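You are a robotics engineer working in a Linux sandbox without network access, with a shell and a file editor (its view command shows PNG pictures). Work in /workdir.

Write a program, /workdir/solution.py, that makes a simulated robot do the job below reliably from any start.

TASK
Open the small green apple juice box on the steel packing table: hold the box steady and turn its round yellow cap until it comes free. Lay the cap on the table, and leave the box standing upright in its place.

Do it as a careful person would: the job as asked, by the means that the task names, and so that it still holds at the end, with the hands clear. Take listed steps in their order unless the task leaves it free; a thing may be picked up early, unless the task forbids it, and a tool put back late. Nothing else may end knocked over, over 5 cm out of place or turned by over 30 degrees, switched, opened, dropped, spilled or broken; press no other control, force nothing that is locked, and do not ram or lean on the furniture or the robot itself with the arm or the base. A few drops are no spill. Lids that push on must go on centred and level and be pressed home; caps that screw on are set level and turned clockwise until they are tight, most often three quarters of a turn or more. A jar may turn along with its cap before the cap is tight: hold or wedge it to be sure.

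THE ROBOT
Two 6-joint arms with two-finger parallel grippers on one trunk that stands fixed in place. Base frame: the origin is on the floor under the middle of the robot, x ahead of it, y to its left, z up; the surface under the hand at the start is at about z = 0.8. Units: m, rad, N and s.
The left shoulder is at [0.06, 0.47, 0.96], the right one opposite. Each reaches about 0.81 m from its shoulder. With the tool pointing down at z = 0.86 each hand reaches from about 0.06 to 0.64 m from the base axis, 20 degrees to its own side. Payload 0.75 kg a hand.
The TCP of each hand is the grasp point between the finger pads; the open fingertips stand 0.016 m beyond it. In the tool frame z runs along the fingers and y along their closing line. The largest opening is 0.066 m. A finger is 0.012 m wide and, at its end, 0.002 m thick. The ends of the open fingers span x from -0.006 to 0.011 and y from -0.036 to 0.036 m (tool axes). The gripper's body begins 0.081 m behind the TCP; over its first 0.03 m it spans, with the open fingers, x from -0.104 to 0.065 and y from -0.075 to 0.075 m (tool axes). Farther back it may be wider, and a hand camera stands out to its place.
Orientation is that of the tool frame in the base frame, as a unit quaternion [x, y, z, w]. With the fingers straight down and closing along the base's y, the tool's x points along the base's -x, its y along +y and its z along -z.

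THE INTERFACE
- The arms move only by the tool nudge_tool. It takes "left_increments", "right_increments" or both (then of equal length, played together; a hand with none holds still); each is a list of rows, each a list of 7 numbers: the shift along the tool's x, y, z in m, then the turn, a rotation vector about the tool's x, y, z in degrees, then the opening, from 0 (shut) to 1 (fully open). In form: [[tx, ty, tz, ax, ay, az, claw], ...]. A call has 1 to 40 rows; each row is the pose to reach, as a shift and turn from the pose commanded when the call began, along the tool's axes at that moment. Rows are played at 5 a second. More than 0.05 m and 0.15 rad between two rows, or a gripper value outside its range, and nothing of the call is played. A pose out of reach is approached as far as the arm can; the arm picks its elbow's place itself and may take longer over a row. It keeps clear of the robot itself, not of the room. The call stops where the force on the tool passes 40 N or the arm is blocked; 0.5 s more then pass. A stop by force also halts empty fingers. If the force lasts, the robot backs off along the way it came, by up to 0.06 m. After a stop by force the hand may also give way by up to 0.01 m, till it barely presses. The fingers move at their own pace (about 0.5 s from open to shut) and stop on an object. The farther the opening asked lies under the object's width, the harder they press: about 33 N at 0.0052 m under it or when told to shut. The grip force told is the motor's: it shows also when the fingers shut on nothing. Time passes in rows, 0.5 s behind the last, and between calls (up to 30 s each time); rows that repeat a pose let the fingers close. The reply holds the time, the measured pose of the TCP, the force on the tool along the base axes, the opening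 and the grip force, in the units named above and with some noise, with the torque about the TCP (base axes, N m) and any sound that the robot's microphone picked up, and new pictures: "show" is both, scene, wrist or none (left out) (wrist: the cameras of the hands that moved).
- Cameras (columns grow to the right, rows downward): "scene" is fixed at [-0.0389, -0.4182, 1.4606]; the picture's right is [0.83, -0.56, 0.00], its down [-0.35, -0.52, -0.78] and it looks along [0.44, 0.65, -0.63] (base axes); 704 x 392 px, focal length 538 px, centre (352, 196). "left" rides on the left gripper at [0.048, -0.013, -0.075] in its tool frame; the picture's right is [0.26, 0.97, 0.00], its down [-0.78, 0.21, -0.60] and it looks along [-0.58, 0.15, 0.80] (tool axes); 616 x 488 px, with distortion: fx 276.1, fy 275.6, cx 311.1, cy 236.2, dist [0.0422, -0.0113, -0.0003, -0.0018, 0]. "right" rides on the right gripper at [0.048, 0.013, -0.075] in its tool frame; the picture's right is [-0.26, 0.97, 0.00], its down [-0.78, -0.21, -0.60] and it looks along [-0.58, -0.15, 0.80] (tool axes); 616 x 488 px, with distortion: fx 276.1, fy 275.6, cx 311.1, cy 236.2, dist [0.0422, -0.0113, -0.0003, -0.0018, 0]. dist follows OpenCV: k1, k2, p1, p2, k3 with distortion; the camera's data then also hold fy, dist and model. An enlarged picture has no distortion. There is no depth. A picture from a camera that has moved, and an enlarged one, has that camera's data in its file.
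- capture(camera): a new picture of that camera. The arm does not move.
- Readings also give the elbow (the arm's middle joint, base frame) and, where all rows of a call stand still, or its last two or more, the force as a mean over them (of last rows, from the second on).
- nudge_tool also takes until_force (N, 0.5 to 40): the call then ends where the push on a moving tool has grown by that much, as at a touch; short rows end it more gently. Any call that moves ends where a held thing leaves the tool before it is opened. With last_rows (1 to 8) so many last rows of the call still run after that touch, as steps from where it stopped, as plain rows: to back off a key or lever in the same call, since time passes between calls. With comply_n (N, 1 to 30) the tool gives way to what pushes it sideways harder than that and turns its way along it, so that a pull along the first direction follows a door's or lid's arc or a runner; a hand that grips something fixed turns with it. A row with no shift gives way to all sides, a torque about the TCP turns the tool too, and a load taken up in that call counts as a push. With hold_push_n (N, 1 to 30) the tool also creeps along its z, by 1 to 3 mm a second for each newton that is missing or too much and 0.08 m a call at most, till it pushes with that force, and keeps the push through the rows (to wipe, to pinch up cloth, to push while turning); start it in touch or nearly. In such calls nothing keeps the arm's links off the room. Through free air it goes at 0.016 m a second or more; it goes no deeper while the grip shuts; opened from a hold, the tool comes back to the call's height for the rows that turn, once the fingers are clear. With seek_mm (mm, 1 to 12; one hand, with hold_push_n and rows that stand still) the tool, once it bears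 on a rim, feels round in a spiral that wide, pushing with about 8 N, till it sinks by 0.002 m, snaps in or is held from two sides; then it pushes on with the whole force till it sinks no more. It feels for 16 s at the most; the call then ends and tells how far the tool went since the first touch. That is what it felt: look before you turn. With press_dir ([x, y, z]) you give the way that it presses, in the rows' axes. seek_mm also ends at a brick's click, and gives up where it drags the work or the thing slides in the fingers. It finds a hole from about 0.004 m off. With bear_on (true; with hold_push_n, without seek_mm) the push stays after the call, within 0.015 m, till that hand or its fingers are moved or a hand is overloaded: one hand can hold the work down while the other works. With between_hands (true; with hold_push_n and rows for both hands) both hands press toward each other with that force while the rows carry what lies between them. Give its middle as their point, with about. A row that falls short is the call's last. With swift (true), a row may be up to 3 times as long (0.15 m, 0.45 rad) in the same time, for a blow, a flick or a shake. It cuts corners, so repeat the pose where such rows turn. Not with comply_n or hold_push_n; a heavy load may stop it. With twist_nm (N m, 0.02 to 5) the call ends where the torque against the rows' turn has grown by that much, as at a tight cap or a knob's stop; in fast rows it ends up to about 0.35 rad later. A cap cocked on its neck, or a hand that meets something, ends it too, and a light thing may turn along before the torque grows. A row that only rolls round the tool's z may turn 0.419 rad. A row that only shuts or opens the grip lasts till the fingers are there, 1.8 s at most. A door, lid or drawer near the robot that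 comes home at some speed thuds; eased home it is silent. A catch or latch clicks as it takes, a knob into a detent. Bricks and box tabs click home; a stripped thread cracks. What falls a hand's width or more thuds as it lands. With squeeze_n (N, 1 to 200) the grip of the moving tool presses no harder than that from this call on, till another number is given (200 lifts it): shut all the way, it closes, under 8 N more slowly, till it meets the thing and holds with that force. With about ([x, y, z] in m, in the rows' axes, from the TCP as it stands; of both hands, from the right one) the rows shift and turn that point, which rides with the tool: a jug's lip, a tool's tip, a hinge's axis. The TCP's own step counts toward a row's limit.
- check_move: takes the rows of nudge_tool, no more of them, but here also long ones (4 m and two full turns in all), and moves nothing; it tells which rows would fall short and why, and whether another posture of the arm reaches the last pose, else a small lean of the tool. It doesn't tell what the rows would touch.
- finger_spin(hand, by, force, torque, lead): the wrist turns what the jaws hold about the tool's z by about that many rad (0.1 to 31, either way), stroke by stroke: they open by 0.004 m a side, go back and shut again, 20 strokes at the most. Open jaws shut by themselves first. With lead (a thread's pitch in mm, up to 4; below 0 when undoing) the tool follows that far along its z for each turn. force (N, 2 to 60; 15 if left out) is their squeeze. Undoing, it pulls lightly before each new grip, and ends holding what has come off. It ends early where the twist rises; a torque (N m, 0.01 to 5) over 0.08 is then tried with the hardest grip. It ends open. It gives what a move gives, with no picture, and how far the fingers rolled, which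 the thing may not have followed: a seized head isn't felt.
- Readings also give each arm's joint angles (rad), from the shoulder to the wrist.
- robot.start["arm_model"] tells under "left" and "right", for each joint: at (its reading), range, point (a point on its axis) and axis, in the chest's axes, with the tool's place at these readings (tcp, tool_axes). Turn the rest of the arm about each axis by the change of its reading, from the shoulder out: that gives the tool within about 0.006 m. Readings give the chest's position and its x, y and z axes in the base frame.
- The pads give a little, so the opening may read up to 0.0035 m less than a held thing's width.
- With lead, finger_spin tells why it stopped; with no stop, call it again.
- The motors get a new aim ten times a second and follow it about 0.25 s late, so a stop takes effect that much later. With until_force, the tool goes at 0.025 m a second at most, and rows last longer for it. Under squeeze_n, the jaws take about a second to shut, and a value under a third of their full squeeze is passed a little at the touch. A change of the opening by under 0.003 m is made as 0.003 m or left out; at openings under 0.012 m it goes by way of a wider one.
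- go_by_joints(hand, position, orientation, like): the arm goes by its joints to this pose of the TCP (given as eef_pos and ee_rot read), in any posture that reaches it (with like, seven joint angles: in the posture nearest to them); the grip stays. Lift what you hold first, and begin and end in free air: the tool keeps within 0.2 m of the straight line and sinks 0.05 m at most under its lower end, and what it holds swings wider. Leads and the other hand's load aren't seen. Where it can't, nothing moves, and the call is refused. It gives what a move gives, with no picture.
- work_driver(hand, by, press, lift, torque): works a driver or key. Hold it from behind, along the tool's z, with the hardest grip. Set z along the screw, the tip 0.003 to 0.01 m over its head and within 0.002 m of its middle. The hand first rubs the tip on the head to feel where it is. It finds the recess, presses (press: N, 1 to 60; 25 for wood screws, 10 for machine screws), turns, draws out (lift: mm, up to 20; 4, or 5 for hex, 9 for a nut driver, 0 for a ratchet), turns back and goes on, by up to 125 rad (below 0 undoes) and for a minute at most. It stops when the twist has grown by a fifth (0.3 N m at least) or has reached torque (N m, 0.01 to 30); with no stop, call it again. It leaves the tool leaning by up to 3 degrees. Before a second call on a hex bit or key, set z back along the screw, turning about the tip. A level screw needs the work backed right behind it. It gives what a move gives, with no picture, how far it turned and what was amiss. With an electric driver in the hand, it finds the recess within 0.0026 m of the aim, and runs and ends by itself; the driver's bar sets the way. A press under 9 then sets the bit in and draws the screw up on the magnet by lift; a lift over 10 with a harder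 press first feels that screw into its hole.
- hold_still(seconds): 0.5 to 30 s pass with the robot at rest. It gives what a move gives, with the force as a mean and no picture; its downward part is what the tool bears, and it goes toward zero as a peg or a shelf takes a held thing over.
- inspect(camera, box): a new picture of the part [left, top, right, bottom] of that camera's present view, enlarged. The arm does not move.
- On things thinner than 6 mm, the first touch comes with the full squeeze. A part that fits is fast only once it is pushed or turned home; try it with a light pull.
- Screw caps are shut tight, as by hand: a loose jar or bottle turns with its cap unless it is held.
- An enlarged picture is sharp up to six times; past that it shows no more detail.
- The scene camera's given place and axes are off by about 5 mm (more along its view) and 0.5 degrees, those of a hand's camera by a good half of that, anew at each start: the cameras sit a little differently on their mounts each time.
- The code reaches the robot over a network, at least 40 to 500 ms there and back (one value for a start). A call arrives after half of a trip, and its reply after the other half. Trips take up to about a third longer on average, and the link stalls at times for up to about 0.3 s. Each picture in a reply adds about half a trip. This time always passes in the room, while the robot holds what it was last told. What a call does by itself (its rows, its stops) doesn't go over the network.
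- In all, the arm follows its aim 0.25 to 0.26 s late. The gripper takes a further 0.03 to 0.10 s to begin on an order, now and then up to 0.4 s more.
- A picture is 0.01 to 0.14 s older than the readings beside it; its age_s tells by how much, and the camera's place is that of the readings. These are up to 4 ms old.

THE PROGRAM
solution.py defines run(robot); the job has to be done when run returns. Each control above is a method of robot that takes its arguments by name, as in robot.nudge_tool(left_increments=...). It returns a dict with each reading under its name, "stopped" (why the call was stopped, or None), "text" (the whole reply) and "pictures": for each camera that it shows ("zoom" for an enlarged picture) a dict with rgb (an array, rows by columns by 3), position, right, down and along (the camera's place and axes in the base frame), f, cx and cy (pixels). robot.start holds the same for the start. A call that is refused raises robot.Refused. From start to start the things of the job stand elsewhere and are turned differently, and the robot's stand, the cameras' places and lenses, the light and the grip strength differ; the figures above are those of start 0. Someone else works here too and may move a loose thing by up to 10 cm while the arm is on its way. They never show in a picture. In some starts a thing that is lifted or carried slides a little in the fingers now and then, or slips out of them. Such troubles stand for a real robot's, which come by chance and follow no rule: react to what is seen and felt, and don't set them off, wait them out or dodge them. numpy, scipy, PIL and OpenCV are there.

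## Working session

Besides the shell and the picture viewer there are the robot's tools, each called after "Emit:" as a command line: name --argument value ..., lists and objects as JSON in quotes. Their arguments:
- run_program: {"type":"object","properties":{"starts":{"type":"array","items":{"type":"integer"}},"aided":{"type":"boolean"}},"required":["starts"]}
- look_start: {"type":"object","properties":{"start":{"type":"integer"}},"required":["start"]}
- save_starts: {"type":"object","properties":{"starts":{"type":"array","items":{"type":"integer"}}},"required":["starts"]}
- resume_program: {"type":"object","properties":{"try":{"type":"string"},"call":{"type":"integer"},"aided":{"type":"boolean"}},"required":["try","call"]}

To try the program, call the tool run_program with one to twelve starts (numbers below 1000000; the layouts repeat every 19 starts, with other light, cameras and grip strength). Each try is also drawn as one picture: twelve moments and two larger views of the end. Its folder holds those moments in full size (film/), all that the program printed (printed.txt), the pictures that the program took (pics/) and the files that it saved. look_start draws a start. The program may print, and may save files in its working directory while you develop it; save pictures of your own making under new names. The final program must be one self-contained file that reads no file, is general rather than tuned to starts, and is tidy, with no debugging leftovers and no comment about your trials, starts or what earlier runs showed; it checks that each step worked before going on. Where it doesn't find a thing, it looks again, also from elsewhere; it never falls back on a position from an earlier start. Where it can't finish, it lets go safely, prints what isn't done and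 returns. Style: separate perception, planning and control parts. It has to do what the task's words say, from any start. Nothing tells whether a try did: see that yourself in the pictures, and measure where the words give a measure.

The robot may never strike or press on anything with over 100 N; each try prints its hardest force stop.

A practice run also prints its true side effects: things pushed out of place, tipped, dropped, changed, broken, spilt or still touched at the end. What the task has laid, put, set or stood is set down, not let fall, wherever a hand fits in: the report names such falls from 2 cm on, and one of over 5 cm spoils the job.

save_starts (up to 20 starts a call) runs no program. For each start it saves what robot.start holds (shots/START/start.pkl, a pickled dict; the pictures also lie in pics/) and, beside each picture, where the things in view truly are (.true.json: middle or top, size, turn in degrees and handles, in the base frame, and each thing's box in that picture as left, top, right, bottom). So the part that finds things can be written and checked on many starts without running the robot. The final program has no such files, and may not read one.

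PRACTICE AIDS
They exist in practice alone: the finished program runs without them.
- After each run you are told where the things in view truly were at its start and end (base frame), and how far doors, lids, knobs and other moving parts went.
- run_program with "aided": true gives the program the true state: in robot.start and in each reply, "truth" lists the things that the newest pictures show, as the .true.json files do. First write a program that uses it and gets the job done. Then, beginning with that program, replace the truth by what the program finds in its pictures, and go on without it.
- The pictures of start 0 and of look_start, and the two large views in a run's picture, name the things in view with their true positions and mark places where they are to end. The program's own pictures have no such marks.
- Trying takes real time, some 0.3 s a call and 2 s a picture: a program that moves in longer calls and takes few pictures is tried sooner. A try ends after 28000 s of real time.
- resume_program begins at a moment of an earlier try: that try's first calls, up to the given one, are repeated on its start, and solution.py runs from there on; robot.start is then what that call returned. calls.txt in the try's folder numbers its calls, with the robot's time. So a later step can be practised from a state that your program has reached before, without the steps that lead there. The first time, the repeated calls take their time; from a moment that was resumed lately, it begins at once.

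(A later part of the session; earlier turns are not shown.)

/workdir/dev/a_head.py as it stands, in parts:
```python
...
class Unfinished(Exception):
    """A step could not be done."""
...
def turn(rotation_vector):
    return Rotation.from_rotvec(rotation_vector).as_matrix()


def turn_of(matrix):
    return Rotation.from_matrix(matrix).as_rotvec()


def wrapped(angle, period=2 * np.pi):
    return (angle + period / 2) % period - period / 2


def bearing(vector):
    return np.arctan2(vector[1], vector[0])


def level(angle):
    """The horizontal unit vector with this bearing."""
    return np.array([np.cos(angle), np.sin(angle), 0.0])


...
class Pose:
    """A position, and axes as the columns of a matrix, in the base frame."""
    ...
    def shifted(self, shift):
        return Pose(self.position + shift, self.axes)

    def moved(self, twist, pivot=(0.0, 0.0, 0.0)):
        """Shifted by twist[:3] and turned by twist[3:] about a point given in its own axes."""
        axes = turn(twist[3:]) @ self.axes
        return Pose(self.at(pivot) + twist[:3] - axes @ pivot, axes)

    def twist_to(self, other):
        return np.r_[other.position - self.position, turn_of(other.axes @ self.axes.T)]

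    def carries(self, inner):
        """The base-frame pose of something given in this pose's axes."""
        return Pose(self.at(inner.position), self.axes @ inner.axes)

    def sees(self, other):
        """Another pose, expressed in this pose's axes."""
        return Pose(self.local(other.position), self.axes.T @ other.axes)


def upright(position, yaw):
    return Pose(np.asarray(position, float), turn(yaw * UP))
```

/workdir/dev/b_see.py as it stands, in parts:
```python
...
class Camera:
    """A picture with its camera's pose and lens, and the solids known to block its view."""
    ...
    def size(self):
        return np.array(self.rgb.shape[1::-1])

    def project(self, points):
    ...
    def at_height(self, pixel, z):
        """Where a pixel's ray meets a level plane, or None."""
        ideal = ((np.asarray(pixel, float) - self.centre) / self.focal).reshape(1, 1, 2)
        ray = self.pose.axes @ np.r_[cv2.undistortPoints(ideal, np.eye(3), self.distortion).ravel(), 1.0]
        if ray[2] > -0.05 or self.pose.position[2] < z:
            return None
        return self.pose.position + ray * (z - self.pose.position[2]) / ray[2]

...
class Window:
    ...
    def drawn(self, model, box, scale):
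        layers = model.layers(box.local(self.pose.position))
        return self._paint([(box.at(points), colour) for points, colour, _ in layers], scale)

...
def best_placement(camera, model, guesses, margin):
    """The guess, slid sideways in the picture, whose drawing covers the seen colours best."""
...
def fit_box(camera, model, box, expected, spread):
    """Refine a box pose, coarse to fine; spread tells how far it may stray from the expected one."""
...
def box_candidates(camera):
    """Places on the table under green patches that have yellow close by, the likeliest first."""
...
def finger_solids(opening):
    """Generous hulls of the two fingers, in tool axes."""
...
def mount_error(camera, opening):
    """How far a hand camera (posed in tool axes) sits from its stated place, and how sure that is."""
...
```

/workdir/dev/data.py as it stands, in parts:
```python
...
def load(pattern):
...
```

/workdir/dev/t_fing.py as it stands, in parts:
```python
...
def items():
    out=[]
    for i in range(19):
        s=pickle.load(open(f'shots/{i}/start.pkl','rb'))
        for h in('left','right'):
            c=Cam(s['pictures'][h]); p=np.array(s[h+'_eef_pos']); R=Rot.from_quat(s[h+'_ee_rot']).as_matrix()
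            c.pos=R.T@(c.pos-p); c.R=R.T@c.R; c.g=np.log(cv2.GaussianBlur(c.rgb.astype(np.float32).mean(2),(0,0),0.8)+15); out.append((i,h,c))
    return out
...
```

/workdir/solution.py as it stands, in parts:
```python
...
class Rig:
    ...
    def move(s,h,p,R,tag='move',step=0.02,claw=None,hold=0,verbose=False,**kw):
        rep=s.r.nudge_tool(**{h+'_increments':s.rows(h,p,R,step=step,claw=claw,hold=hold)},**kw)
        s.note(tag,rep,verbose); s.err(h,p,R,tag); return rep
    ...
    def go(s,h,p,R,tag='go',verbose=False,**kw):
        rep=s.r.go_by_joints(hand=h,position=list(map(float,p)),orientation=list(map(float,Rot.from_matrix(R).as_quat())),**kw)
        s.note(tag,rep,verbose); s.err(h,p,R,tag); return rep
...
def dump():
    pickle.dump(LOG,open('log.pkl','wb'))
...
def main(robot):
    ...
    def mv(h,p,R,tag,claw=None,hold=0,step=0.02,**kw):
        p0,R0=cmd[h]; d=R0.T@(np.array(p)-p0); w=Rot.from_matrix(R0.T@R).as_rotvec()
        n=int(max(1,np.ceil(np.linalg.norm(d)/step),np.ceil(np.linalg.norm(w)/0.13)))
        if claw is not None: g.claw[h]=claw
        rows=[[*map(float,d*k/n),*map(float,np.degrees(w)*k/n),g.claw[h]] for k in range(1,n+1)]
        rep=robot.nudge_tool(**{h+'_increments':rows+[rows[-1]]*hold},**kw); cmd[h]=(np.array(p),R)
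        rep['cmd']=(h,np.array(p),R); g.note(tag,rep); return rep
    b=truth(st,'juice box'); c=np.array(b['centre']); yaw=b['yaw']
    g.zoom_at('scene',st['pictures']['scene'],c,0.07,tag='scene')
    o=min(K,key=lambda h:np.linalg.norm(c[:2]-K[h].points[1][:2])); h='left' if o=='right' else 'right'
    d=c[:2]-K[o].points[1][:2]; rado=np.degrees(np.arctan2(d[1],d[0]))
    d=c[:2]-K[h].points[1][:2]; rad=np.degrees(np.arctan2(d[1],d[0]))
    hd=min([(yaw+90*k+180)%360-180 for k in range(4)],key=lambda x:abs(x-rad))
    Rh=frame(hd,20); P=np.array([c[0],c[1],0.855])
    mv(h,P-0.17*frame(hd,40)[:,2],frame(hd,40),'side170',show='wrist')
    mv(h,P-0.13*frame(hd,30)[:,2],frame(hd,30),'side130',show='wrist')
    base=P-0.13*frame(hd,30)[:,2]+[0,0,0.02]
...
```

View /workdir/start0/pics/000_scene.png

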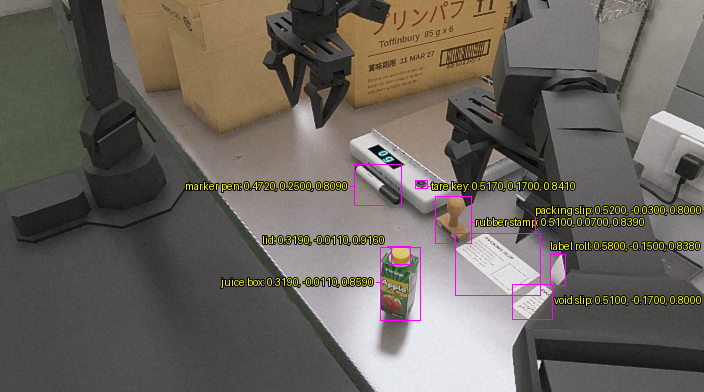

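```bash
cd /workdir; cat > /tmp/lay.py <<'E'
import json,pickle,numpy as np
np.set_printoptions(precision=3,suppress=True,linewidth=200)
for i in range(19):
    st=pickle.load(open(f'shots/{i}/start.pkl','rb'))
    th={}
    for c in('scene','left','right'):
        for t in json.load(open(f'shots/{i}/pics/000_{c}.true.json'))['things']: th.setdefault(t['name'],t)
    b=th['juice box']
    print(i,b['centre'][:2],b['yaw'],'| L',np.array(st['left_eef_pos']),'R',np.array(st['right_eef_pos']),'|',{k:th[k]['centre'][:2] for k in('rubber stamp','marker pen','packing slip') if k in th})
m=st['arm_model']['left']; print({k:np.array(v) for k,v in m.items()})
print(st['text'][:1500])
E
python3 /tmp/lay.py
```

```text
0 [0.319, -0.011] -63.0 | L [0.26  0.129 1.107] R [ 0.314 -0.165  1.109] | {'rubber stamp': [0.51, 0.07], 'marker pen': [0.472, 0.25], 'packing slip': [0.52, -0.03]}
1 [0.339, -0.035] -162.0 | L [0.28  0.078 1.077] R [ 0.265 -0.119  1.077] | {'rubber stamp': [0.56, 0.07], 'marker pen': [0.522, 0.25], 'packing slip': [0.57, -0.03]}
2 [0.453, 0.08] -12.0 | L [0.352 0.226 1.073] R [ 0.287 -0.041  1.06 ] | {'rubber stamp': [0.51, 0.12], 'marker pen': [0.472, 0.3], 'packing slip': [0.52, 0.02]}
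3 [0.424, 0.078] -153.0 | L [0.35  0.229 1.052] R [ 0.276 -0.09   1.056] | {'rubber stamp': [0.51, 0.17], 'marker pen': [0.472, 0.35], 'packing slip': [0.52, 0.07]}
4 [0.35, 0.116] -170.0 | L [0.34  0.285 1.057] R [ 0.353 -0.028  1.022] | {'rubber stamp': [0.51, 0.12], 'marker pen': [0.472, 0.3], 'packing slip': [0.52, 0.02]}
5 [0.398, 0.092] -99.0 | L [0.292 0.201 1.105] R [ 0.343 -0.09   1.023] | {'rubber stamp': [0.51, 0.12], 'marker pen': [0.472, 0.3], 'packing slip': [0.52, 0.02]}
6 [0.24, 0.132] 85.0 | L [0.298 0.394 1.077] R [0.29  0.004 1.021] | {'marker pen': [0.472, 0.35], 'packing slip': [0.52, 0.07]}
7 [0.382, -0.19] -42.0 | L [ 0.289 -0.016  1.022] R [ 0.371 -0.358  1.087] | {'rubber stamp': [0.51, 0.07], 'marker pen': [0.472, 0.25], 'packing slip': [0.52, -0.03]}
8 [0.241, 0.058] 73.0 | L [0.419 0.375 1.055] R [ 0.347 -0.067  1.023] | {'rubber stamp': [0.51, 0.17], 'marker pen': [0.472, 0.35], 'packing slip': [0.52, 0.07]}
9 [0.371, -0.053] 110.0 | L [0.348 0.067 1.023] R [ 0.286 -0.209  1.12 ] | {'rubber stamp': [0.51, 0.17], 'marker pen': [0.472, 0.35], 'packing slip': [0.52, 0.07]}
10 [0.424, 0.099] -36.0 | L [0.299 0.19  1.099] R [ 0.351 -0.047  1.022] | {'rubber stamp': [0.56, 0.12], 'marker pen': [0.522, 0.3], 'packing slip': [0.57, 0.02]}
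11 [0.429, -0.131] -52.0 | L [0.353 0.023 1.022] R [ 0.434 -0.345  1.055] | {'rubber stamp': [0.51, 0.07], 'marker pen': [0.472, 0.25], 'packing slip': [0.52, -0.03]}
12 [0.391, 0.129] 70.0 | L [0.335 0.251 1.113] R [ 0.352 -0.04   1.021] | {'rubber stamp': [0.51, 0.17], 'marker pen': [0.472, 0.35], 'packing slip': [0.52, 0.07]}
13 [0.338, -0.115] -137.0 | L [0.35  0.052 1.022] R [ 0.274 -0.224  1.139] | {'rubber stamp': [0.51, 0.07], 'marker pen': [0.472, 0.25], 'packing slip': [0.52, -0.03]}
14 [0.37, -0.074] -5.0 | L [0.284 0.059 1.045] R [ 0.293 -0.2    1.112] | {'rubber stamp': [0.51, 0.07], 'marker pen': [0.472, 0.25], 'packing slip': [0.52, -0.03]}
15 [0.445, -0.107] 45.0 | L [0.288 0.033 1.067] R [ 0.345 -0.236  1.06 ] | {'rubber stamp': [0.56, 0.12], 'marker pen': [0.522, 0.3], 'packing slip': [0.57, 0.02]}
16 [0.333, -0.132] 176.0 | L [0.288 0.036 1.067] R [ 0.314 -0.277  1.125] | {'rubber stamp': [0.51, 0.07], 'marker pen': [0.472, 0.25], 'packing slip': [0.52, -0.03]}
17 [0.432, 0.06] -106.0 | L [0.293 0.2   1.121] R [ 0.282 -0.068  1.071] | {'rubber stamp': [0.51, 0.12], 'marker pen': [0.472, 0.3], 'packing slip': [0.52, 0.02]}
18 [0.39, -0.03] -54.0 | L [0.335 0.116 1.024] R [ 0.31  -0.17   1.056] | {'rubber stamp': [0.51, 0.17], 'marker pen': [0.472, 0.35], 'packing slip': [0.52, 0.07]}
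{'at': array([ 0.911,  0.319,  0.   ,  1.261, -0.   ,  1.575,  0.909]), 'range': array([[-3.054,  3.054],
       [-1.815,  1.222],
       [ 0.   ,  0.   ],
       [ 0.035,  3.107],
       [-3.054,  3.054],
       [-1.833,  2.199],
       [-3.054,  3.054]]), 'point': array([[ 0.06 ,  0.47 , -0.048],
       [ 0.06 ,  0.47 ,  0.   ],
       [ 0.06 ,  0.47 ,  0.   ],
       [ 0.152,  0.351,  0.266],
       [ 0.275,  0.193,  0.264],
       [ 0.336,  0.114,  0.263],
       [ 0.336,  0.115,  0.159]]), 'axis': array([[ 0.   ,  0.   , -1.   ],
       [ 0.79 ,  0.613,  0.   ],
       [ 0.   ,  0.   ,  0.   ],
       [ 0.79 ,  0.613,  0.   ],
       [-0.613,  0.79 ,  0.009],
       [ 0.79 ,  0.613,  0.   ],
       [ 0.008, -0.011,  1.   ]]), 'slides': array([False, False, False, False, False, False, False]), 'tcp': array([0.335, 0.116, 0.064]), 'tool_axes': array([[-1.   ,  0.   ,  0.007],
       [ 0.001,  1.   ,  0.011],
       [-0.007,  0.011, -1.   ]])}
time: 0.0
left_eef_pos: [0.3346, 0.1163, 1.0238]
left_ee_rot: [0.0, 1.0, 0.005, -0.004]
left_wrist_force: [0.7, 0.3, 1.0]
left_moment: [-0.03, 0.01, -0.01]
left_gripper_width: 0.066
left_grip_force: 0.1
left_joint angles: [0.911, 0.319, 0.0, 1.26, 0.0, 1.574, 0.909]
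left_elbow: [0.152, 0.3511, 1.226]
right_eef_pos: [0.3104, -0.1704, 1.0563]
right_ee_rot: [-0.002, 1.0, -0.004, -0.004]
right_wrist_force: [-0.7, -0.6, -0.1]
right_moment: [0.01, 0.03, -0.03]
right_gripper_width: 0.066
right_grip_force: 0.1
right_joint angles: [0.874, 0.112, 0.0, 1.443, 0.0, 1.599, 0.871]
right_elbow: [0.1188, -0.3992, 1.2509]
chest position: [0.0, 0.0001, 0.9599]
chest axes: [[1.0, 0.0, 0.0], [0.0, 1.0, 0.0], [0.0, 0.0, 1.0]]
```

```bash
cd /workdir; cat > dev/c_eyes.py <<'E'
class Eyes:
    """Takes pictures and finds things in them. A hand's camera gives places as that hand reads them."""

    ON_TABLE = np.array([1, 1, 1e-4, 1e-3, 1e-3, 1])
    NEAR_TABLE = np.array([1, 1, 0.01, 0.03, 0.03, 1])

    def __init__(self, robot, arms):
        self.robot, self.arms = robot, arms
        self.mounts = {}
        for side, arm in arms.items():
            camera = Camera.of(robot.start["pictures"][side])
            self.mounts[side], _ = mount_error(replace(camera, pose=arm.pose.sees(camera.pose)), arm.width)
            print("mount", side, self.mounts[side] * 1e3, _)  # DBG

    def _camera(self, name, picture):
        camera = Camera.of(picture)
        if name == "scene":
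            return camera
        tool, width = self.arms[name].pose, self.arms[name].width
        fingers = tuple(tool.at(solid) for solid in finger_solids(width))
        return replace(camera, pose=camera.pose.shifted(tool.axes @ self.mounts[name]), blockers=fingers)

    def view(self, name):
        return self._camera(name, self.robot.capture(camera=name)["pictures"][name])

    def close_view(self, name, view, point, radius):
        """An enlarged picture round a point, or the plain view where that would gain nothing."""
        middle = view.project(point)
        half = radius * view.focal[0] / max(view.pose.local(point)[2], 1e-3)
        low, high = np.maximum(middle - half, 0), np.minimum(middle + half, view.size)
        if np.min(high - low) < 12 or half > view.size[1] / 2:
            return view
        reply = self.robot.inspect(camera=name, box=[int(edge) for edge in (*low, *high)])
        return self._camera(name, reply["pictures"]["zoom"])

    def _fit_anew(self, camera, model, place, spread):
        box = upright(place, 0.0)
        for margin in (0.6, 0.25):
            guesses = [upright(box.position, yaw) for yaw in np.radians(np.arange(0, 180, 15))]
            guess = best_placement(camera, model, guesses, margin)
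            middle = camera.at_height(camera.project(guess.at(BOX_MIDDLE)), TABLE_Z + BOX_MIDDLE[2])
            box = guess if middle is None else Pose(middle - BOX_MIDDLE, guess.axes)
        return fit_box(camera, model, box, box, spread)

    def search(self, name, model=CAPPED_BOX):
        """Look for the box anywhere in a camera's view."""
        view = self.view(name)
        spread = self.ON_TABLE if name == "scene" else self.NEAR_TABLE
        found = [self._fit_anew(view, model, place, spread) for place in box_candidates(view)]
        best = max(found, key=lambda sighting: sighting.match, default=None)
        if best is not None and name == "scene":
            close = self.close_view(name, view, best.pose.at(BOX_MIDDLE), 0.11)
            best = self._fit_anew(close, model, best.pose.position, spread)
        if best is not None: report("search " + name, best, model)  # DBG
        return best.pose if best is not None and best.good else None

    def track(self, name, expected, spread, model=CAPPED_BOX, zoom=False):
        """Look for the box close to where it is expected; spread tells how well that is known."""
        view = self.view(name)
        if zoom:
            view = self.close_view(name, view, expected.at(BOX_HEIGHT * UP), 0.055)
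        sighting = fit_box(view, model, best_placement(view, model, [expected], 0.4), expected, spread)
        report("track " + name, sighting, model, expected)  # DBG
        return sighting.pose if sighting.good else None


E
cat > dev/d_plan.py <<'E'
# ----------------------------------------------------------------------------------------------
# Planning
# ----------------------------------------------------------------------------------------------

HOLD_HEIGHT = 0.053
HOLD_SHORT = 0.005
HOLD_TILT = np.radians(20)
CAP_GRIP_HEIGHT = CAP_BOTTOM + 0.002 + FINGERTIP
CAP_IN_HAND = np.array([0.001, 0.0, 0.0])


class Kinematics:
    """One arm's chain of joints."""

    def __init__(self, start, side):
        model = start["arm_model"][side]
        chest = Pose(np.array(start["chest position"]), np.array(start["chest axes"]).T)
        self.angles, self.limits = np.array(model["at"]), np.array(model["range"])
        self.points, self.axes = chest.at(model["point"]), np.array(model["axis"]) @ chest.axes.T
        self.tool = chest.carries(Pose(np.array(model["tcp"]), turn(turn_of(np.array(model["tool_axes"]).T))))
        self.shoulder = self.points[1]

    def forward(self, angles):
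        """The tool's pose, and its twist for a turn of each joint."""
        link, points, axes = Pose(np.zeros(3), np.eye(3)), [], []
        for point, axis, angle in zip(self.points, self.axes, angles - self.angles):
            points.append(link.at(point))
            axes.append(link.axes @ axis)
            swing = cv2.Rodrigues(axis * angle)[0]
            link = link.carries(Pose(point - swing @ point, swing))
        tool = link.carries(self.tool)
        return tool, np.vstack([np.cross(axes, tool.position - points).T, np.transpose(axes)])

    def inverse(self, pose, seed):
        """The joint angles near the seed that reach a pose, or None."""
        angles, weights = np.array(seed, float), np.array([1, 1, 1, 0.2, 0.2, 0.2])
        for _ in range(60):
            tool, jacobian = self.forward(angles)
            error, jacobian = tool.twist_to(pose) * weights, jacobian * weights[:, None]
            if np.linalg.norm(error) < 2e-4:
                return angles
            change = jacobian.T @ np.linalg.solve(jacobian @ jacobian.T + 1e-4 * np.eye(6), error)
            angles = np.clip(angles + change / max(1.0, np.abs(change).max() / 0.4), *self.limits.T)
        return None

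    def from_the_side(self, pose):
        return self.inverse(pose, [self.angles[0], 0.5, 0, 2, 0, -0.7, 0])

    def outward(self, point):
        return bearing(point - self.shoulder)

    def distance(self, point):
        return np.hypot(*(point - self.shoulder)[:2])


def pointing(heading, tilt):
    """Tool axes with the fingers along a bearing, tilted down, and closing level."""
    along = np.cos(tilt) * level(heading) - np.sin(tilt) * UP
    under = -np.sin(tilt) * level(heading) - np.cos(tilt) * UP
    return np.column_stack([under, np.cross(along, under), along])


def square_to(box, heading):
    """The heading nearest to the given one that is square to a face, in the box's axes."""
    return np.round((heading - bearing(box.axes[:, 0])) / (np.pi / 2)) * np.pi / 2


def hold_pose(box, heading, back=0.0, rise=0.0):
    """The holding hand on the box, or drawn back and raised from there."""
    square = square_to(box, heading)
    axes = pointing(square, HOLD_TILT)
    return box.carries(Pose((HOLD_HEIGHT + rise) * UP - HOLD_SHORT * level(square) - back * axes[:, 2], axes))


def cap_pose(box, heading, rise=0.0):
    """The turning hand on the cap, or raised from there."""
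    axes = pointing(heading - bearing(box.axes[:, 0]), np.pi / 2)
    return box.carries(Pose((CAP_GRIP_HEIGHT + rise) * UP - axes @ CAP_IN_HAND, axes))


@dataclass(frozen=True)
class Plan:
    holder: str
    turner: str
    heading: float


def plan_hold(box, kinematics):
    """The nearer arm turns the cap; the other comes in square to the face that suits it best."""
    turner, holder = sorted(SIDES, key=lambda side: kinematics[side].distance(box.position))
    outward = kinematics[holder].outward(box.position)
    headings = wrapped(bearing(box.axes[:, 0]) + np.arange(4) * np.pi / 2)
    for heading in sorted(headings, key=lambda h: abs(wrapped(h - 0.9 * outward)))[:2]:
        poses = hold_pose(box, heading), hold_pose(box, heading, 0.15, 0.03)
        if all(kinematics[holder].from_the_side(pose) is not None for pose in poses):
            return Plan(holder, turner, heading)
    raise Unfinished("the box is out of reach")


E
cat > dev/e_arm.py <<'E'
# ----------------------------------------------------------------------------------------------
# Control
# ----------------------------------------------------------------------------------------------


class Link:
    """Sends orders to the robot and keeps its latest readings."""

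    def __init__(self, robot):
        self.robot, self.readings = robot, robot.start

    def order(self, control, **arguments):
        self.readings = getattr(self.robot, control)(**arguments)
        return self.readings


class Arm:
    """One arm. Its joints stick short of their aim, so it keeps the commanded pose apart from the read one."""

    FORWARD_LEAD = np.array([2, 5, 0, 4, 3, 3, 3]) * 1e-3
    BACKWARD_LEAD = np.array([2, 18, 0, 4, 2, 3, 3]) * -1e-3

    def __init__(self, link, side):
        self.link, self.side = link, side
        self.kinematics = Kinematics(link.readings, side)
        self.aim, self.opening = self.pose, 1.0

    def _reading(self, name):
        return np.array(self.link.readings[f"{self.side}_{name}"])

    @property
    def pose(self):
        return Pose(self._reading("eef_pos"), Rotation.from_quat(self._reading("ee_rot")).as_matrix())

    @property
    def angles(self):
        return self._reading("joint angles")

    @property
    def width(self):
        return float(self._reading("gripper_width"))

    def _play(self, path, **options):
        """Play poses as rows; False if the call was stopped or fell short."""
        local = [self.aim.sees(pose) for pose in path]
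        rows = [np.r_[pose.position, np.degrees(turn_of(pose.axes)), self.opening].tolist() for pose in local]
        reply = self.link.order("nudge_tool", **{f"{self.side}_increments": rows}, **options)
        done = not reply["stopped"] and "out of reach" not in reply["text"]
        self.aim = path[-1] if done else self.pose
        return done

    def move(self, target, step=0.025, swing=0.13, **options):
        """Command a straight move; False if it ended early."""
        first, twist = self.aim, self.aim.twist_to(target)
        count = int(max(np.linalg.norm(twist[:3]) / step, np.linalg.norm(twist[3:]) / swing)) + 1
        path = [first.moved(twist * k / count) for k in range(1, count + 1)]
        return all(self._play(path[k : k + 40], **options) for k in range(0, count, 40))

    def settle(self, target, tolerance=0.001):
        """Bring the read pose to the target, leading each joint by what friction holds it back."""
        for _ in range(5):
            error = self.pose.twist_to(target)
            if np.linalg.norm(error[:3]) < tolerance and np.linalg.norm(error[3:]) < 12 * tolerance:
                break
            jacobian = self.kinematics.forward(self.angles)[1]
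            inverse = np.linalg.pinv(jacobian, rcond=0.02)
            wanted, lag = inverse @ error, inverse @ self.pose.twist_to(self.aim)
            lead = np.where(wanted > 0, np.maximum(lag, self.FORWARD_LEAD), np.minimum(lag, self.BACKWARD_LEAD))
            extra = np.where(np.abs(wanted) > 0.7 * tolerance, lead - lag, 0.0)
            if not self.move(self.aim.moved(error + jacobian @ extra)):
                return False
        return True

    def reach(self, target, tolerance=0.001, step=0.025):
        return self.move(target, step) and self.settle(target, tolerance)

    def swing_to(self, target, angles):
        """Go by the joints, which may change the arm's posture."""
        self.link.order(
            "go_by_joints",
            hand=self.side,
            position=target.position.tolist(),
            orientation=Rotation.from_matrix(target.axes).as_quat().tolist(),
            like=angles.tolist(),
        )
        self.aim = target

    def set_opening(self, width, **options):
        self.opening = float(np.clip(width / FULL_OPENING, 0, 1))
        self._play([self.aim] * 3, **options)

    def grip(self, force):
        """Shut the fingers with a limited force and tell the width they hold."""
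        self.set_opening(0.0, squeeze_n=force)
        return self.width


E
cat > dev/dbg.py <<'E'
import pickle, time as _time
np.set_printoptions(precision=1, suppress=True, linewidth=220)
LOG = []
SHOTS = []
class Spy:
    def __init__(s, robot):
        s.r = robot; s.start = robot.start; s.Refused = robot.Refused; LOG.append(('start', {}, robot.start)); s.show_truth(robot.start)
    def show_truth(s, rep):
        t = [x for x in rep.get('truth', []) if x['name'] in ('juice box', 'lid')]
        line = ' '.join('%s %s yaw %s tilt %s' % (x['name'], x['centre'], x.get('yaw'), x.get('tilt')) for x in t)
        if t and line != getattr(s, 'line', None): print('      TRUTH', line); s.line = line
    def __getattr__(s, name):
        def call(**kw):
            rep = getattr(s.r, name)(**kw); LOG.append((name, kw, rep))
            if 'left_eef_pos' in rep:
                h = kw.get('hand') or ('left' if 'left_increments' in kw else 'right')
                opts = {k: v for k, v in kw.items() if not k.endswith('increments') and k not in ('hand', 'position', 'orientation', 'like')}
                rows = kw.get(h + '_increments', [])
                extra = [l for l in rep['text'].split('\n') if not l.startswith(('time', 'left_', 'right_', 'chest', 'truth'))]
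                print('   #%d t%.1f %s %s n%d %s p%s F%s M%s w%.1f g%.0f q6 %.2f %s' % (len(LOG) - 1, rep['time'], name[:5], h[0], len(rows), opts or '', np.array(rep[h + '_eef_pos']) * 1e3, np.array(rep[h + '_wrist_force']), rep[h + '_moment'], rep[h + '_gripper_width'] * 1e3, rep[h + '_grip_force'], rep[h + '_joint angles'][6], ' | '.join(extra)[:400]))
            s.show_truth(rep)
            return rep
        return call
def snap(tag, im):
    im = cv2.resize(im, None, fx=260 / im.shape[0], fy=260 / im.shape[0], interpolation=cv2.INTER_AREA)[:, :400].copy()
    cv2.putText(im, '%d %s' % (len(LOG) - 1, tag), (2, 12), cv2.FONT_HERSHEY_SIMPLEX, 0.42, (255, 0, 255), 1); SHOTS.append(im)
def report(tag, s, model, expected=None):
    d = '' if expected is None else 'moved %s deg %s' % ((s.pose.at(BOX_MIDDLE) - expected.at(BOX_MIDDLE)) * 1e3, np.degrees(expected.twist_to(s.pose)[3:]))
    print('%s #%d: mid %s yaw %.1f lean %s match %.2f %s' % (tag, len(LOG) - 1, s.pose.at(BOX_MIDDLE) * 1e3, np.degrees(bearing(s.pose.axes[:, 0])), np.degrees(s.pose.axes[:2, 2]), s.match, d))
    w = s.window; im = w.rgb.copy(); r = w.drawn(model, s.pose, 2)
    im[w.visible < .5] //= 2
    im[cv2.morphologyEx(r, cv2.MORPH_GRADIENT, np.ones((2, 2))).max(2) > 0.4] = (255, 0, 255)
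    snap('%s %.2f' % (tag, s.match), im)
def finish():
    pickle.dump(LOG, open('log.pkl', 'wb'))
    rows = [[]]
    for im in SHOTS:
        if sum(i.shape[1] for i in rows[-1]) + im.shape[1] > 1500: rows.append([])
        rows[-1].append(im[:260])
    if SHOTS:
        m = np.zeros((260 * len(rows), 1500, 3), np.uint8)
        for k, r in enumerate(rows):
            x = np.hstack(r); m[260 * k:260 * k + x.shape[0], :x.shape[1]] = x
        cv2.imwrite('sheet.png', m[..., ::-1])
_run = run
def run(robot):
    try: _run(Spy(robot))
    finally: finish()
E
cat > dev/build.py <<'E'
import sys,re
job=sys.argv[1] if len(sys.argv)>1 else 'f_job'
final=len(sys.argv)>2
parts=[open(f'/workdir/dev/{p}.py').read().strip('\n') for p in('a_head','b_see','c_eyes','d_plan','e_arm',job)]
text='\n\n\n'.join(parts)+'\n'
if final: text=''.join(l for l in text.splitlines(True) if '# DBG' not in l)
else: text+='\n\n'+open('/workdir/dev/dbg.py').read()
compile(text,'solution.py','exec')
open('/workdir/solution.py','w').write(text)
print(len(text.splitlines()),'lines')
E
cat > dev/m1.py <<'E'
SIDE_SPREAD = np.array([0.03, 0.03, 0.03, 0.04, 0.04, 0.1])
TOP_SPREAD = np.array([0.03, 0.03, 0.03, 0.05, 0.05, 0.2])
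def run(robot):
    link = Link(robot); arms = {s: Arm(link, s) for s in SIDES}; eyes = Eyes(robot, arms)
    box = eyes.search("scene")
    plan = plan_hold(box, {s: arms[s].kinematics for s in SIDES}); print(plan)
    H, T = arms[plan.holder], arms[plan.turner]
    look = hold_pose(box, plan.heading, 0.15, 0.03)
    H.swing_to(look, H.kinematics.from_the_side(look)); H.settle(look, 0.004)
    seen = eyes.track(H.side, box, SIDE_SPREAD)
    for back, rise in ((0.09, 0.01), (0.05, 0.0), (0.0, 0.0)):
        H.reach(hold_pose(seen, plan.heading, back, rise), 0.0015)
        seen = eyes.track(H.side, seen, SIDE_SPREAD) or seen
        print('box in hand', H.pose.local(seen.at(HOLD_HEIGHT * UP)) * 1e3)
    print('grip', H.grip(15))
    link.order('hold_still', seconds=0.5)
    seen = eyes.track(H.side, seen, SIDE_SPREAD) or seen
    print('box in hand', H.pose.local(seen.at(HOLD_HEIGHT * UP)) * 1e3)
    out = T.kinematics.outward(box.position)
    h = out + np.clip(wrapped(plan.heading + np.pi - out), -1.5, 1.5)
    hover = cap_pose(box, h, 0.045)
    T.move(hover.shifted(0.05 * UP - 0.08 * level(out)))
    T.reach(hover, 0.003)
    top = eyes.track(T.side, box, TOP_SPREAD, zoom=True)
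    for rise in (0.02, 0.0, 0.0):
        T.reach(cap_pose(top, h, rise)) if rise else T.settle(cap_pose(top, h, rise))
        top = eyes.track(T.side, top, TOP_SPREAD, zoom=True) or top
        print('cap in hand', T.pose.local(top.at(CAP_BOTTOM * UP)) * 1e3)
    print('grip', T.grip(25))
    top = eyes.track(T.side, top, TOP_SPREAD, zoom=True) or top
    print('cap in hand', T.pose.local(top.at(CAP_BOTTOM * UP)) * 1e3)
    eyes.view('scene')
    for k in range(3):
        rep = link.order('finger_spin', hand=T.side, by=-6.0, force=25, torque=1.5, lead=-3.0); print(rep['text'])
        snap('T', eyes.view(T.side).rgb); snap('H', eyes.view(H.side).rgb)
        v = eyes.view('scene'); snap('S', eyes.close_view('scene', v, box.at(BOX_MIDDLE), 0.16).rgb)
        if T.width < 0.028: break
    T.aim = T.pose; T.opening = 0.0
    T.move(T.pose.shifted(0.05 * UP), step=0.01)
    snap('T', eyes.view(T.side).rgb); snap('H', eyes.view(H.side).rgb)
    v = eyes.view('scene'); snap('S', eyes.close_view('scene', v, box.at(BOX_MIDDLE), 0.16).rgb)
E
python3 dev/build.py m1
```

```text
787 lines
```

Emit:
run_program --starts '[0]' --aided true

```text
start 0: the program ran to its end; ended at 84 s after 62 calls; force stops 1, the hardest at 40 N; side effects: juice is still touched; juice/cap is still touched; picture: runs/005_start0/film.png
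truly, at the start (base frame, m): juice box middle [0.319, -0.011, 0.859], turned -63.0 degrees; lid middle [0.319, -0.011, 0.916], turned -63.0 degrees; void slip middle [0.51, -0.17, 0.8], its own corners [[0.468, -0.11, 0.8], [0.477, -0.235, 0.8], [0.552, -0.23, 0.8], [0.543, -0.105, 0.8]], 100% lying open; tare key middle [0.517, 0.17, 0.841], slid to -0.0 (shut 0.0, open 0.002); rubber stamp middle [0.51, 0.07, 0.839], turned -90.0 degrees; marker pen middle [0.472, 0.25, 0.809], turned -90.0 degrees; label roll middle [0.58, -0.15, 0.838], turned -90.0 degrees; packing slip middle [0.52, -0.03, 0.8], turned -90.0 degrees; print key middle [0.677, -0.045, 0.89], slid to -0.0 (shut 0.0, open 0.002); nut bag middle [0.6, -0.33, 0.815]
truly, at the end (base frame, m): juice box middle [0.322, -0.02, 0.886], turned -63.0 degrees; lid middle [0.323, -0.026, 0.944], turned 31.0 degrees; packing slip middle [0.52, -0.03, 0.8], turned -90.0 degrees; void slip middle [0.51, -0.17, 0.8], its own corners [[0.468, -0.11, 0.8], [0.477, -0.235, 0.8], [0.552, -0.23, 0.8], [0.543, -0.105, 0.8]], 100% lying open; label roll middle [0.58, -0.15, 0.838], turned -90.0 degrees; marker pen middle [0.472, 0.25, 0.809], turned -90.0 degrees; print key middle [0.677, -0.045, 0.89], slid to -0.0 (shut 0.0, open 0.002); label printer middle [0.727, -0.01, 0.844], turned -90.0 degrees; ink pad middle [0.715, -0.185, 0.808], turned -90.0 degrees; nut bag middle [0.6, -0.33, 0.815]; parcel scale middle [0.638, 0.25, 0.826], turned -90.0 degrees; printer lid middle [0.763, -0.01, 0.903], turned to -0.0 degrees (shut 0.0, open 100.0); label roll middle [0.762, -0.01, 0.847], turned -90.0 degrees
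truly, parts that move: tare key slides from 0 (shut) to 2 (open) mm: -0 at the start, -0 to -0 on the way, -0 at the end; print key slides from 0 (shut) to 2 (open) mm: -0 at the start, -0 to -0 on the way, -0 at the end; printer lid turns from 0 (shut) to 100 (open) degrees: -0 at the start, -0 to -0 on the way, -0 at the end
.03, 0.04] w66.0 g0 q6 -1.01 right joints allow a turn about the tool's z of: [4.014, -1.92]
   #46 t41.4 nudge r n1  p[323.  -12.1 928.7] F[-13.2 -26.1  -5.9] M[0.42, -0.12, 0.01] w66.0 g0 q6 -1.01 right joints allow a turn about the tool's z of: [4.014, -1.92]
track right #48: mid [324.1 -16.6 881.1] yaw 115.8 lean [0.4 3.8] match 0.99 moved [ 0.  -0.5  0.4] deg [-0.4  0.   0.1]
cap in hand [ 1.9 -0.6 17.8]
   #49 t44.1 nudge r n3 {'squeeze_n': 25} p[322.8 -11.7 928.7] F[-13.8 -24.8   0.1] M[0.25, -0.33, 0.02] w26.2 g22 q6 -1.00 right joints allow a turn about the tool's z of: [4.014, -1.92]
      TRUTH juice box [0.321, -0.012, 0.861] yaw -63.0 tilt 0 lid [0.321, -0.012, 0.918] yaw -63.0 tilt 0
grip 0.0262
track right #51: mid [322.9 -17.1 881.3] yaw 116.4 lean [1.3 3.6] match 0.98 moved [-1.2 -0.5  0.2] deg [0.2 0.9 0.6]
cap in hand [ 2.5  0.3 17.6]
   #53 t81.5 finge r n0 {'by': -6.0, 'force': 25, 'torque': 1.5, 'lead': -3.0} p[334.8 -17.8 931.7] F[ 9.5 14.6  5. ] M[-0.23, 0.31, -0.02] w23.3 g20 q6 -3.06 fingers rolled: -1.623 | strokes: 5 | stopped: the arm has no room for the strokes
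      TRUTH juice box [0.322, -0.014, 0.863] yaw -63.0 tilt 9 lid [0.326, -0.022, 0.92] yaw 24.0 tilt 9
time: 81.5
left_eef_pos: [0.3236, -0.0088, 0.8629]
left_ee_rot: [0.407, 0.706, -0.305, 0.494]
left_wrist_force: [-1.3, 0.6, -4.3]
left_moment: [-0.25, -0.19, 0.08]
left_gripper_width: 0.0369
left_grip_force: 12.8
left_joint angles: [1.065, 0.541, 0.0, 2.068, -0.014, -0.705, 0.037]
left_elbow: [0.16, 0.2898, 1.187]
right_eef_pos: [0.3348, -0.0178, 0.9317]
right_ee_rot: [0.888, 0.459, -0.013, 0.028]
right_wrist_force: [9.5, 14.6, 5.0]
right_moment: [-0.23, 0.31, -0.02]
right_gripper_width: 0.0233
right_grip_force: 20.0
right_joint angles: [1.038, 0.707, 0.0, 0.923, -0.035, 1.562, -3.06]
right_elbow: [0.1821, -0.2631, 1.1489]
chest position: [-0.0001, -0.0001, 0.96]
chest axes: [[1.0, 0.0, 0.0], [0.0, 1.0, 0.0], [0.0, 0.0, 1.0]]
fingers rolled: -1.623
strokes: 5
stopped: the arm has no room for the strokes
   #58 t83.6 nudge r n6  p[332.4 -19.7 956.8] F[10.2 20.6 10. ] M[-0.39, 0.22, -0.01] w21.0 g21 q6 -3.06 right joints allow a turn about the tool's z of: [6.109, 0.0] | stops so far: 1, the hardest at 40 N | stopped in row 6 (right hand): the force on the tool passed its limit at 40 N (the readings are from after the stop); the commanded pose is now the measured one
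      TRUTH juice box [0.322, -0.02, 0.886] yaw -63.0 tilt 6 lid [0.323, -0.026, 0.944] yaw 31.0 tilt 6
```

```bash
cd /workdir; cut -c1-250 runs/005_start0/printed.txt | sed 's/ [a-z]* joints allow.*//' | head -75
```

```text
      TRUTH juice box [0.319, -0.011, 0.859] yaw -63.0 tilt 0 lid [0.319, -0.011, 0.916] yaw -63.0 tilt 0
mount left [0.2 0.2 0.6] 0.81583476
mount right [-2.  -1.1  0.7] 0.77960944
search scene #2: mid [323.6  -6.4 880. ] yaw 118.5 lean [-0.1 -0. ] match 0.94 
Plan(holder='left', turner='right', heading=np.float64(-1.072759097340212))
   #3 t4.8 go_by l n0  p[253.5 122.8 922. ] F[ 7.6 -9.9 -7.5] M[0.42, 0.19, -0.09] w66.0 g0 q6 0.01 
   #4 t5.6 nudge l n1  p[253.2 121.7 932.8] F[  4.  -10.5  -7.7] M[0.4, 0.19, 0.06] w66.0 g0 q6 0.02
track left #5: mid [327.1 -10.7 886. ] yaw 120.1 lean [0.5 1.1] match 0.95 moved [ 3.5 -4.3  6. ] deg [-1.1  0.5  1.5]
   #6 t7.4 nudge l n4  p[280.8  71.2 892.8] F[-2.3  7.9  7.6] M[0.47, 0.27, -0.08] w66.0 g0 q6 0.00
   #7 t8.2 nudge l n1  p[282.5  66.5 896.3] F[-1.4  6.5 -6.4] M[-0.34, -0.23, -0.05] w66.0 g0 q6 -0.01
   #8 t8.9 nudge l n1  p[281.5  67.2 895.6] F[ 3.2 -8.5 -4.4] M[0.41, 0.25, 0.03] w66.0 g0 q6 -0.00
   #9 t9.7 nudge l n1  p[281.7  67.7 895.7] F[  2.4  -5.1 -10.3] M[-0.13, -0.15, -0.09] w66.0 g0 q6 0.00
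   #10 t10.4 nudge l n1  p[281.9  67.8 897.3] F[ -0.3  -2.1 -12.5] M[-0.14, -0.03, 0.07] w66.0 g0 q6 0.00
   #11 t11.2 nudge l n1  p[282.2  67.6 898.9] F[-0.6 -1.5 -9.6] M[0.06, 0.13, 0.09] w66.0 g0 q6 0.00
track left #12: mid [327.7 -11.1 886.3] yaw 119.8 lean [1.  0.4] match 0.91 moved [ 0.6 -0.4  0.3] deg [ 0.7  0.6 -0.3]
box in hand [ 7.3  0.2 98.8]
   #13 t13.0 nudge l n3  p[298.8  36.5 871.3] F[-4.9  9.   6.4] M[-0.26, -0.14, -0.03] w66.0 g0 q6 0.01
   #14 t13.8 nudge l n1  p[301.   35.  874.3] F[-3.3  4.9  0.6] M[0.45, 0.25, -0.03] w66.0 g0 q6 0.01
   #15 t14.6 nudge l n1  p[301.2  34.6 874.2] F[-3.7  4.5 -5.3] M[-0.41, -0.23, 0.04] w66.0 g0 q6 0.01
   #16 t15.3 nudge l n1  p[302.1  33.5 875.4] F[-2.5  2.5 -2.7] M[0.43, 0.28, 0.03] w66.0 g0 q6 0.01
track left #17: mid [326.4 -10.8 886.4] yaw 118.9 lean [1.2 1.1] match 0.85 moved [-1.3  0.2  0.2] deg [-0.7  0.1 -0.8]
box in hand [-2.6 -1.2 53.1]
   #18 t16.9 nudge l n3  p[321.3  -2.5 854.2] F[-7.3 10.3  5.1] M[-0.39, -0.18, 0.02] w66.0 g0 q6 0.04
   #19 t17.7 nudge l n1  p[324.2  -7.1 857.7] F[-4.7 10.2  5.4] M[-0.25, -0.13, -0.05] w66.0 g0 q6 0.03
   #20 t18.5 nudge l n1  p[321.7  -5.8 855. ] F[ 3.5 -6.9 -4.2] M[-0.25, -0.1, 0.03] w66.0 g0 q6 0.04
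   #21 t19.3 nudge l n1  p[323.   -4.8 854.7] F[-0.5  2.5 -4.9] M[-0.17, -0.11, -0.03] w66.0 g0 q6 0.04
   #22 t20.0 nudge l n1  p[322.9  -6.9 857.3] F[-2.1  3.7 -4. ] M[0.34, 0.22, 0.05] w66.0 g0 q6 0.04
   #23 t20.8 nudge l n1  p[322.9  -7.2 857.7] F[-1.5  2.6 -7.5] M[-0.04, -0.04, 0.03] w66.0 g0 q6 0.04
track left #24: mid [384.2  -2.9 835. ] yaw 131.4 lean [5.7 3.7] match 0.00 moved [ 57.8   8.  -51.4] deg [-1.9  5.1 12.5]
box in hand [-3.4  0.5  4.1]
   #25 t24.0 nudge l n3 {'squeeze_n': 15} p[323.4  -8.4 859.8] F[-1.3  3.1 -1.3] M[-0.37, -0.18, 0.04] w36.9 g12 q6 0.04
      TRUTH juice box [0.32, -0.011, 0.859] yaw -62.0 tilt 1 lid [0.321, -0.011, 0.916] yaw -62.0 tilt 1
grip 0.0369
   #26 t25.0 hold_ r n0 {'seconds': 0.5} p[ 314.2 -164.5 1109.5] F[-0.6 -0.4 -0.4] M[0.03, -0.08, -0.02] w66.0 g0 q6 0.88 
track left #27: mid [301.2 -36.  859.4] yaw 115.9 lean [1.6 0.8] match 0.04 moved [-25.2 -25.1 -27.1] deg [ 0.2  0.4 -3. ]
box in hand [-0.8  0.8  3.6]
   #28 t29.3 nudge r n16  p[ 284.4  -77.2 1027.8] F[-0.1 -2.6  3.5] M[-0.34, 0.2, -0.01] w66.0 g0 q6 -1.01
      TRUTH juice box [0.321, -0.011, 0.86] yaw -62.0 tilt 1 lid [0.321, -0.011, 0.917] yaw -62.0 tilt 1
   #29 t30.7 nudge r n4  p[323.   -8.  973.6] F[-13.5 -24.   -8.4] M[0.32, -0.18, -0.01] w66.0 g0 q6 -1.01
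track right #31: mid [323.8 -17.2 879.7] yaw 115.4 lean [0.6 2.5] match 1.00 moved [  0.2 -10.8  -0.3] deg [-2.6  0.6 -3.2]
   #32 t32.1 nudge r n2  p[323.9 -11.4 954.2] F[2.4 5.9 7. ] M[-0.27, 0.29, -0.03] w66.0 g0 q6 -1.01
   #33 t33.1 nudge r n1  p[325.  -13.8 946.1] F[0.1 2.6 3.5] M[0.16, 0.03, -0.02] w66.0 g0 q6 -1.02
   #34 t33.9 nudge r n1  p[323.9 -13.5 945.1] F[10.2 18.6  3.8] M[-0.34, 0.01, 0.02] w66.0 g0 q6 -1.02
   #35 t34.6 nudge r n1  p[324.2 -13.7 947.4] F[-7.  -9.6 -8.8] M[0.28, -0.28, -0.03] w66.0 g0 q6 -1.02
      TRUTH juice box [0.321, -0.011, 0.861] yaw -62.0 tilt 1 lid [0.321, -0.011, 0.918] yaw -62.0 tilt 1
track right #37: mid [324.  -16.8 880.1] yaw 115.7 lean [0.6 3.2] match 0.99 moved [0.2 0.4 0.4] deg [-0.6  0.   0.3]
cap in hand [ 0.  -0.8 37.4]
   #38 t36.2 nudge r n2  p[325.4 -12.8 931.7] F[4.  5.8 7. ] M[-0.26, 0.32, -0.02] w66.0 g0 q6 -1.01
   #39 t36.9 nudge r n1  p[324.9 -12.8 926.4] F[-3.7 -6.6  1.1] M[0.27, -0.1, 0.06] w66.0 g0 q6 -1.01
   #40 t37.7 nudge r n1  p[322.8 -14.1 925.7] F[ -5.8 -10.6  -7.5] M[0.3, -0.32, 0.0] w66.0 g0 q6 -1.01
   #41 t38.5 nudge r n1  p[324.5 -14.4 925.8] F[ 2.8  6.6 -1.7] M[-0.3, 0.29, -0.07] w66.0 g0 q6 -1.01
   #42 t39.3 nudge r n1  p[324.7 -13.5 927.4] F[-1.3 -0.8 -4.5] M[-0.14, -0.04, -0.04] w66.0 g0 q6 -1.02
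track right #44: mid [324.  -16.1 880.6] yaw 115.6 lean [0.4 3.4] match 0.99 moved [0.  0.7 0.6] deg [-0.2 -0.2 -0. ]
cap in hand [-0.3  0.1 16.8]
   #45 t40.6 nudge r n1  p[324.9 -13.4 927.8] F[ -6.5 -12.5  -2.4] M[0.29, -0.03, 0.04] w66.0 g0 q6 -1.01
   #46 t41.4 nudge r n1  p[323.  -12.1 928.7] F[-13.2 -26.1  -5.9] M[0.42, -0.12, 0.01] w66.0 g0 q6 -1.01
track right #48: mid [324.1 -16.6 881.1] yaw 115.8 lean [0.4 3.8] match 0.99 moved [ 0.  -0.5  0.4] deg [-0.4  0.   0.1]
cap in hand [ 1.9 -0.6 17.8]
   #49 t44.1 nudge r n3 {'squeeze_n': 25} p[322.8 -11.7 928.7] F[-13.8 -24.8   0.1] M[0.25, -0.33, 0.02] w26.2 g22 q6 -1.00
      TRUTH juice box [0.321, -0.012, 0.861] yaw -63.0 tilt 0 lid [0.321, -0.012, 0.918] yaw -63.0 tilt 0
grip 0.0262
track right #51: mid [322.9 -17.1 881.3] yaw 116.4 lean [1.3 3.6] match 0.98 moved [-1.2 -0.5  0.2] deg [0.2 0.9 0.6]
cap in hand [ 2.5  0.3 17.6]
   #53 t81.5 finge r n0 {'by': -6.0, 'force': 25, 'torque': 1.5, 'lead': -3.0} p[334.8 -17.8 931.7] F[ 9.5 14.6  5. ] M[-0.23, 0.31, -0.02] w23.3 g20 q6 -3.06 fingers rolled: -1.623 | strokes: 5 | stopped: the arm has no room for the strokes
      TRUTH juice box [0.322, -0.014, 0.863] yaw -63.0 tilt 9 lid [0.326, -0.022, 0.92] yaw 24.0 tilt 9
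time: 81.5
left_eef_pos: [0.3236, -0.0088, 0.8629]
left_ee_rot: [0.407, 0.706, -0.305, 0.494]
left_wrist_force: [-1.3, 0.6, -4.3]
left_moment: [-0.25, -0.19, 0.08]
left_gripper_width: 0.0369
left_grip_force: 12.8
left_joint angles: [1.065, 0.541, 0.0, 2.068, -0.014, -0.705, 0.037]
left_elbow: [0.16, 0.2898, 1.187]
right_eef_pos: [0.3348, -0.0178, 0.9317]
```

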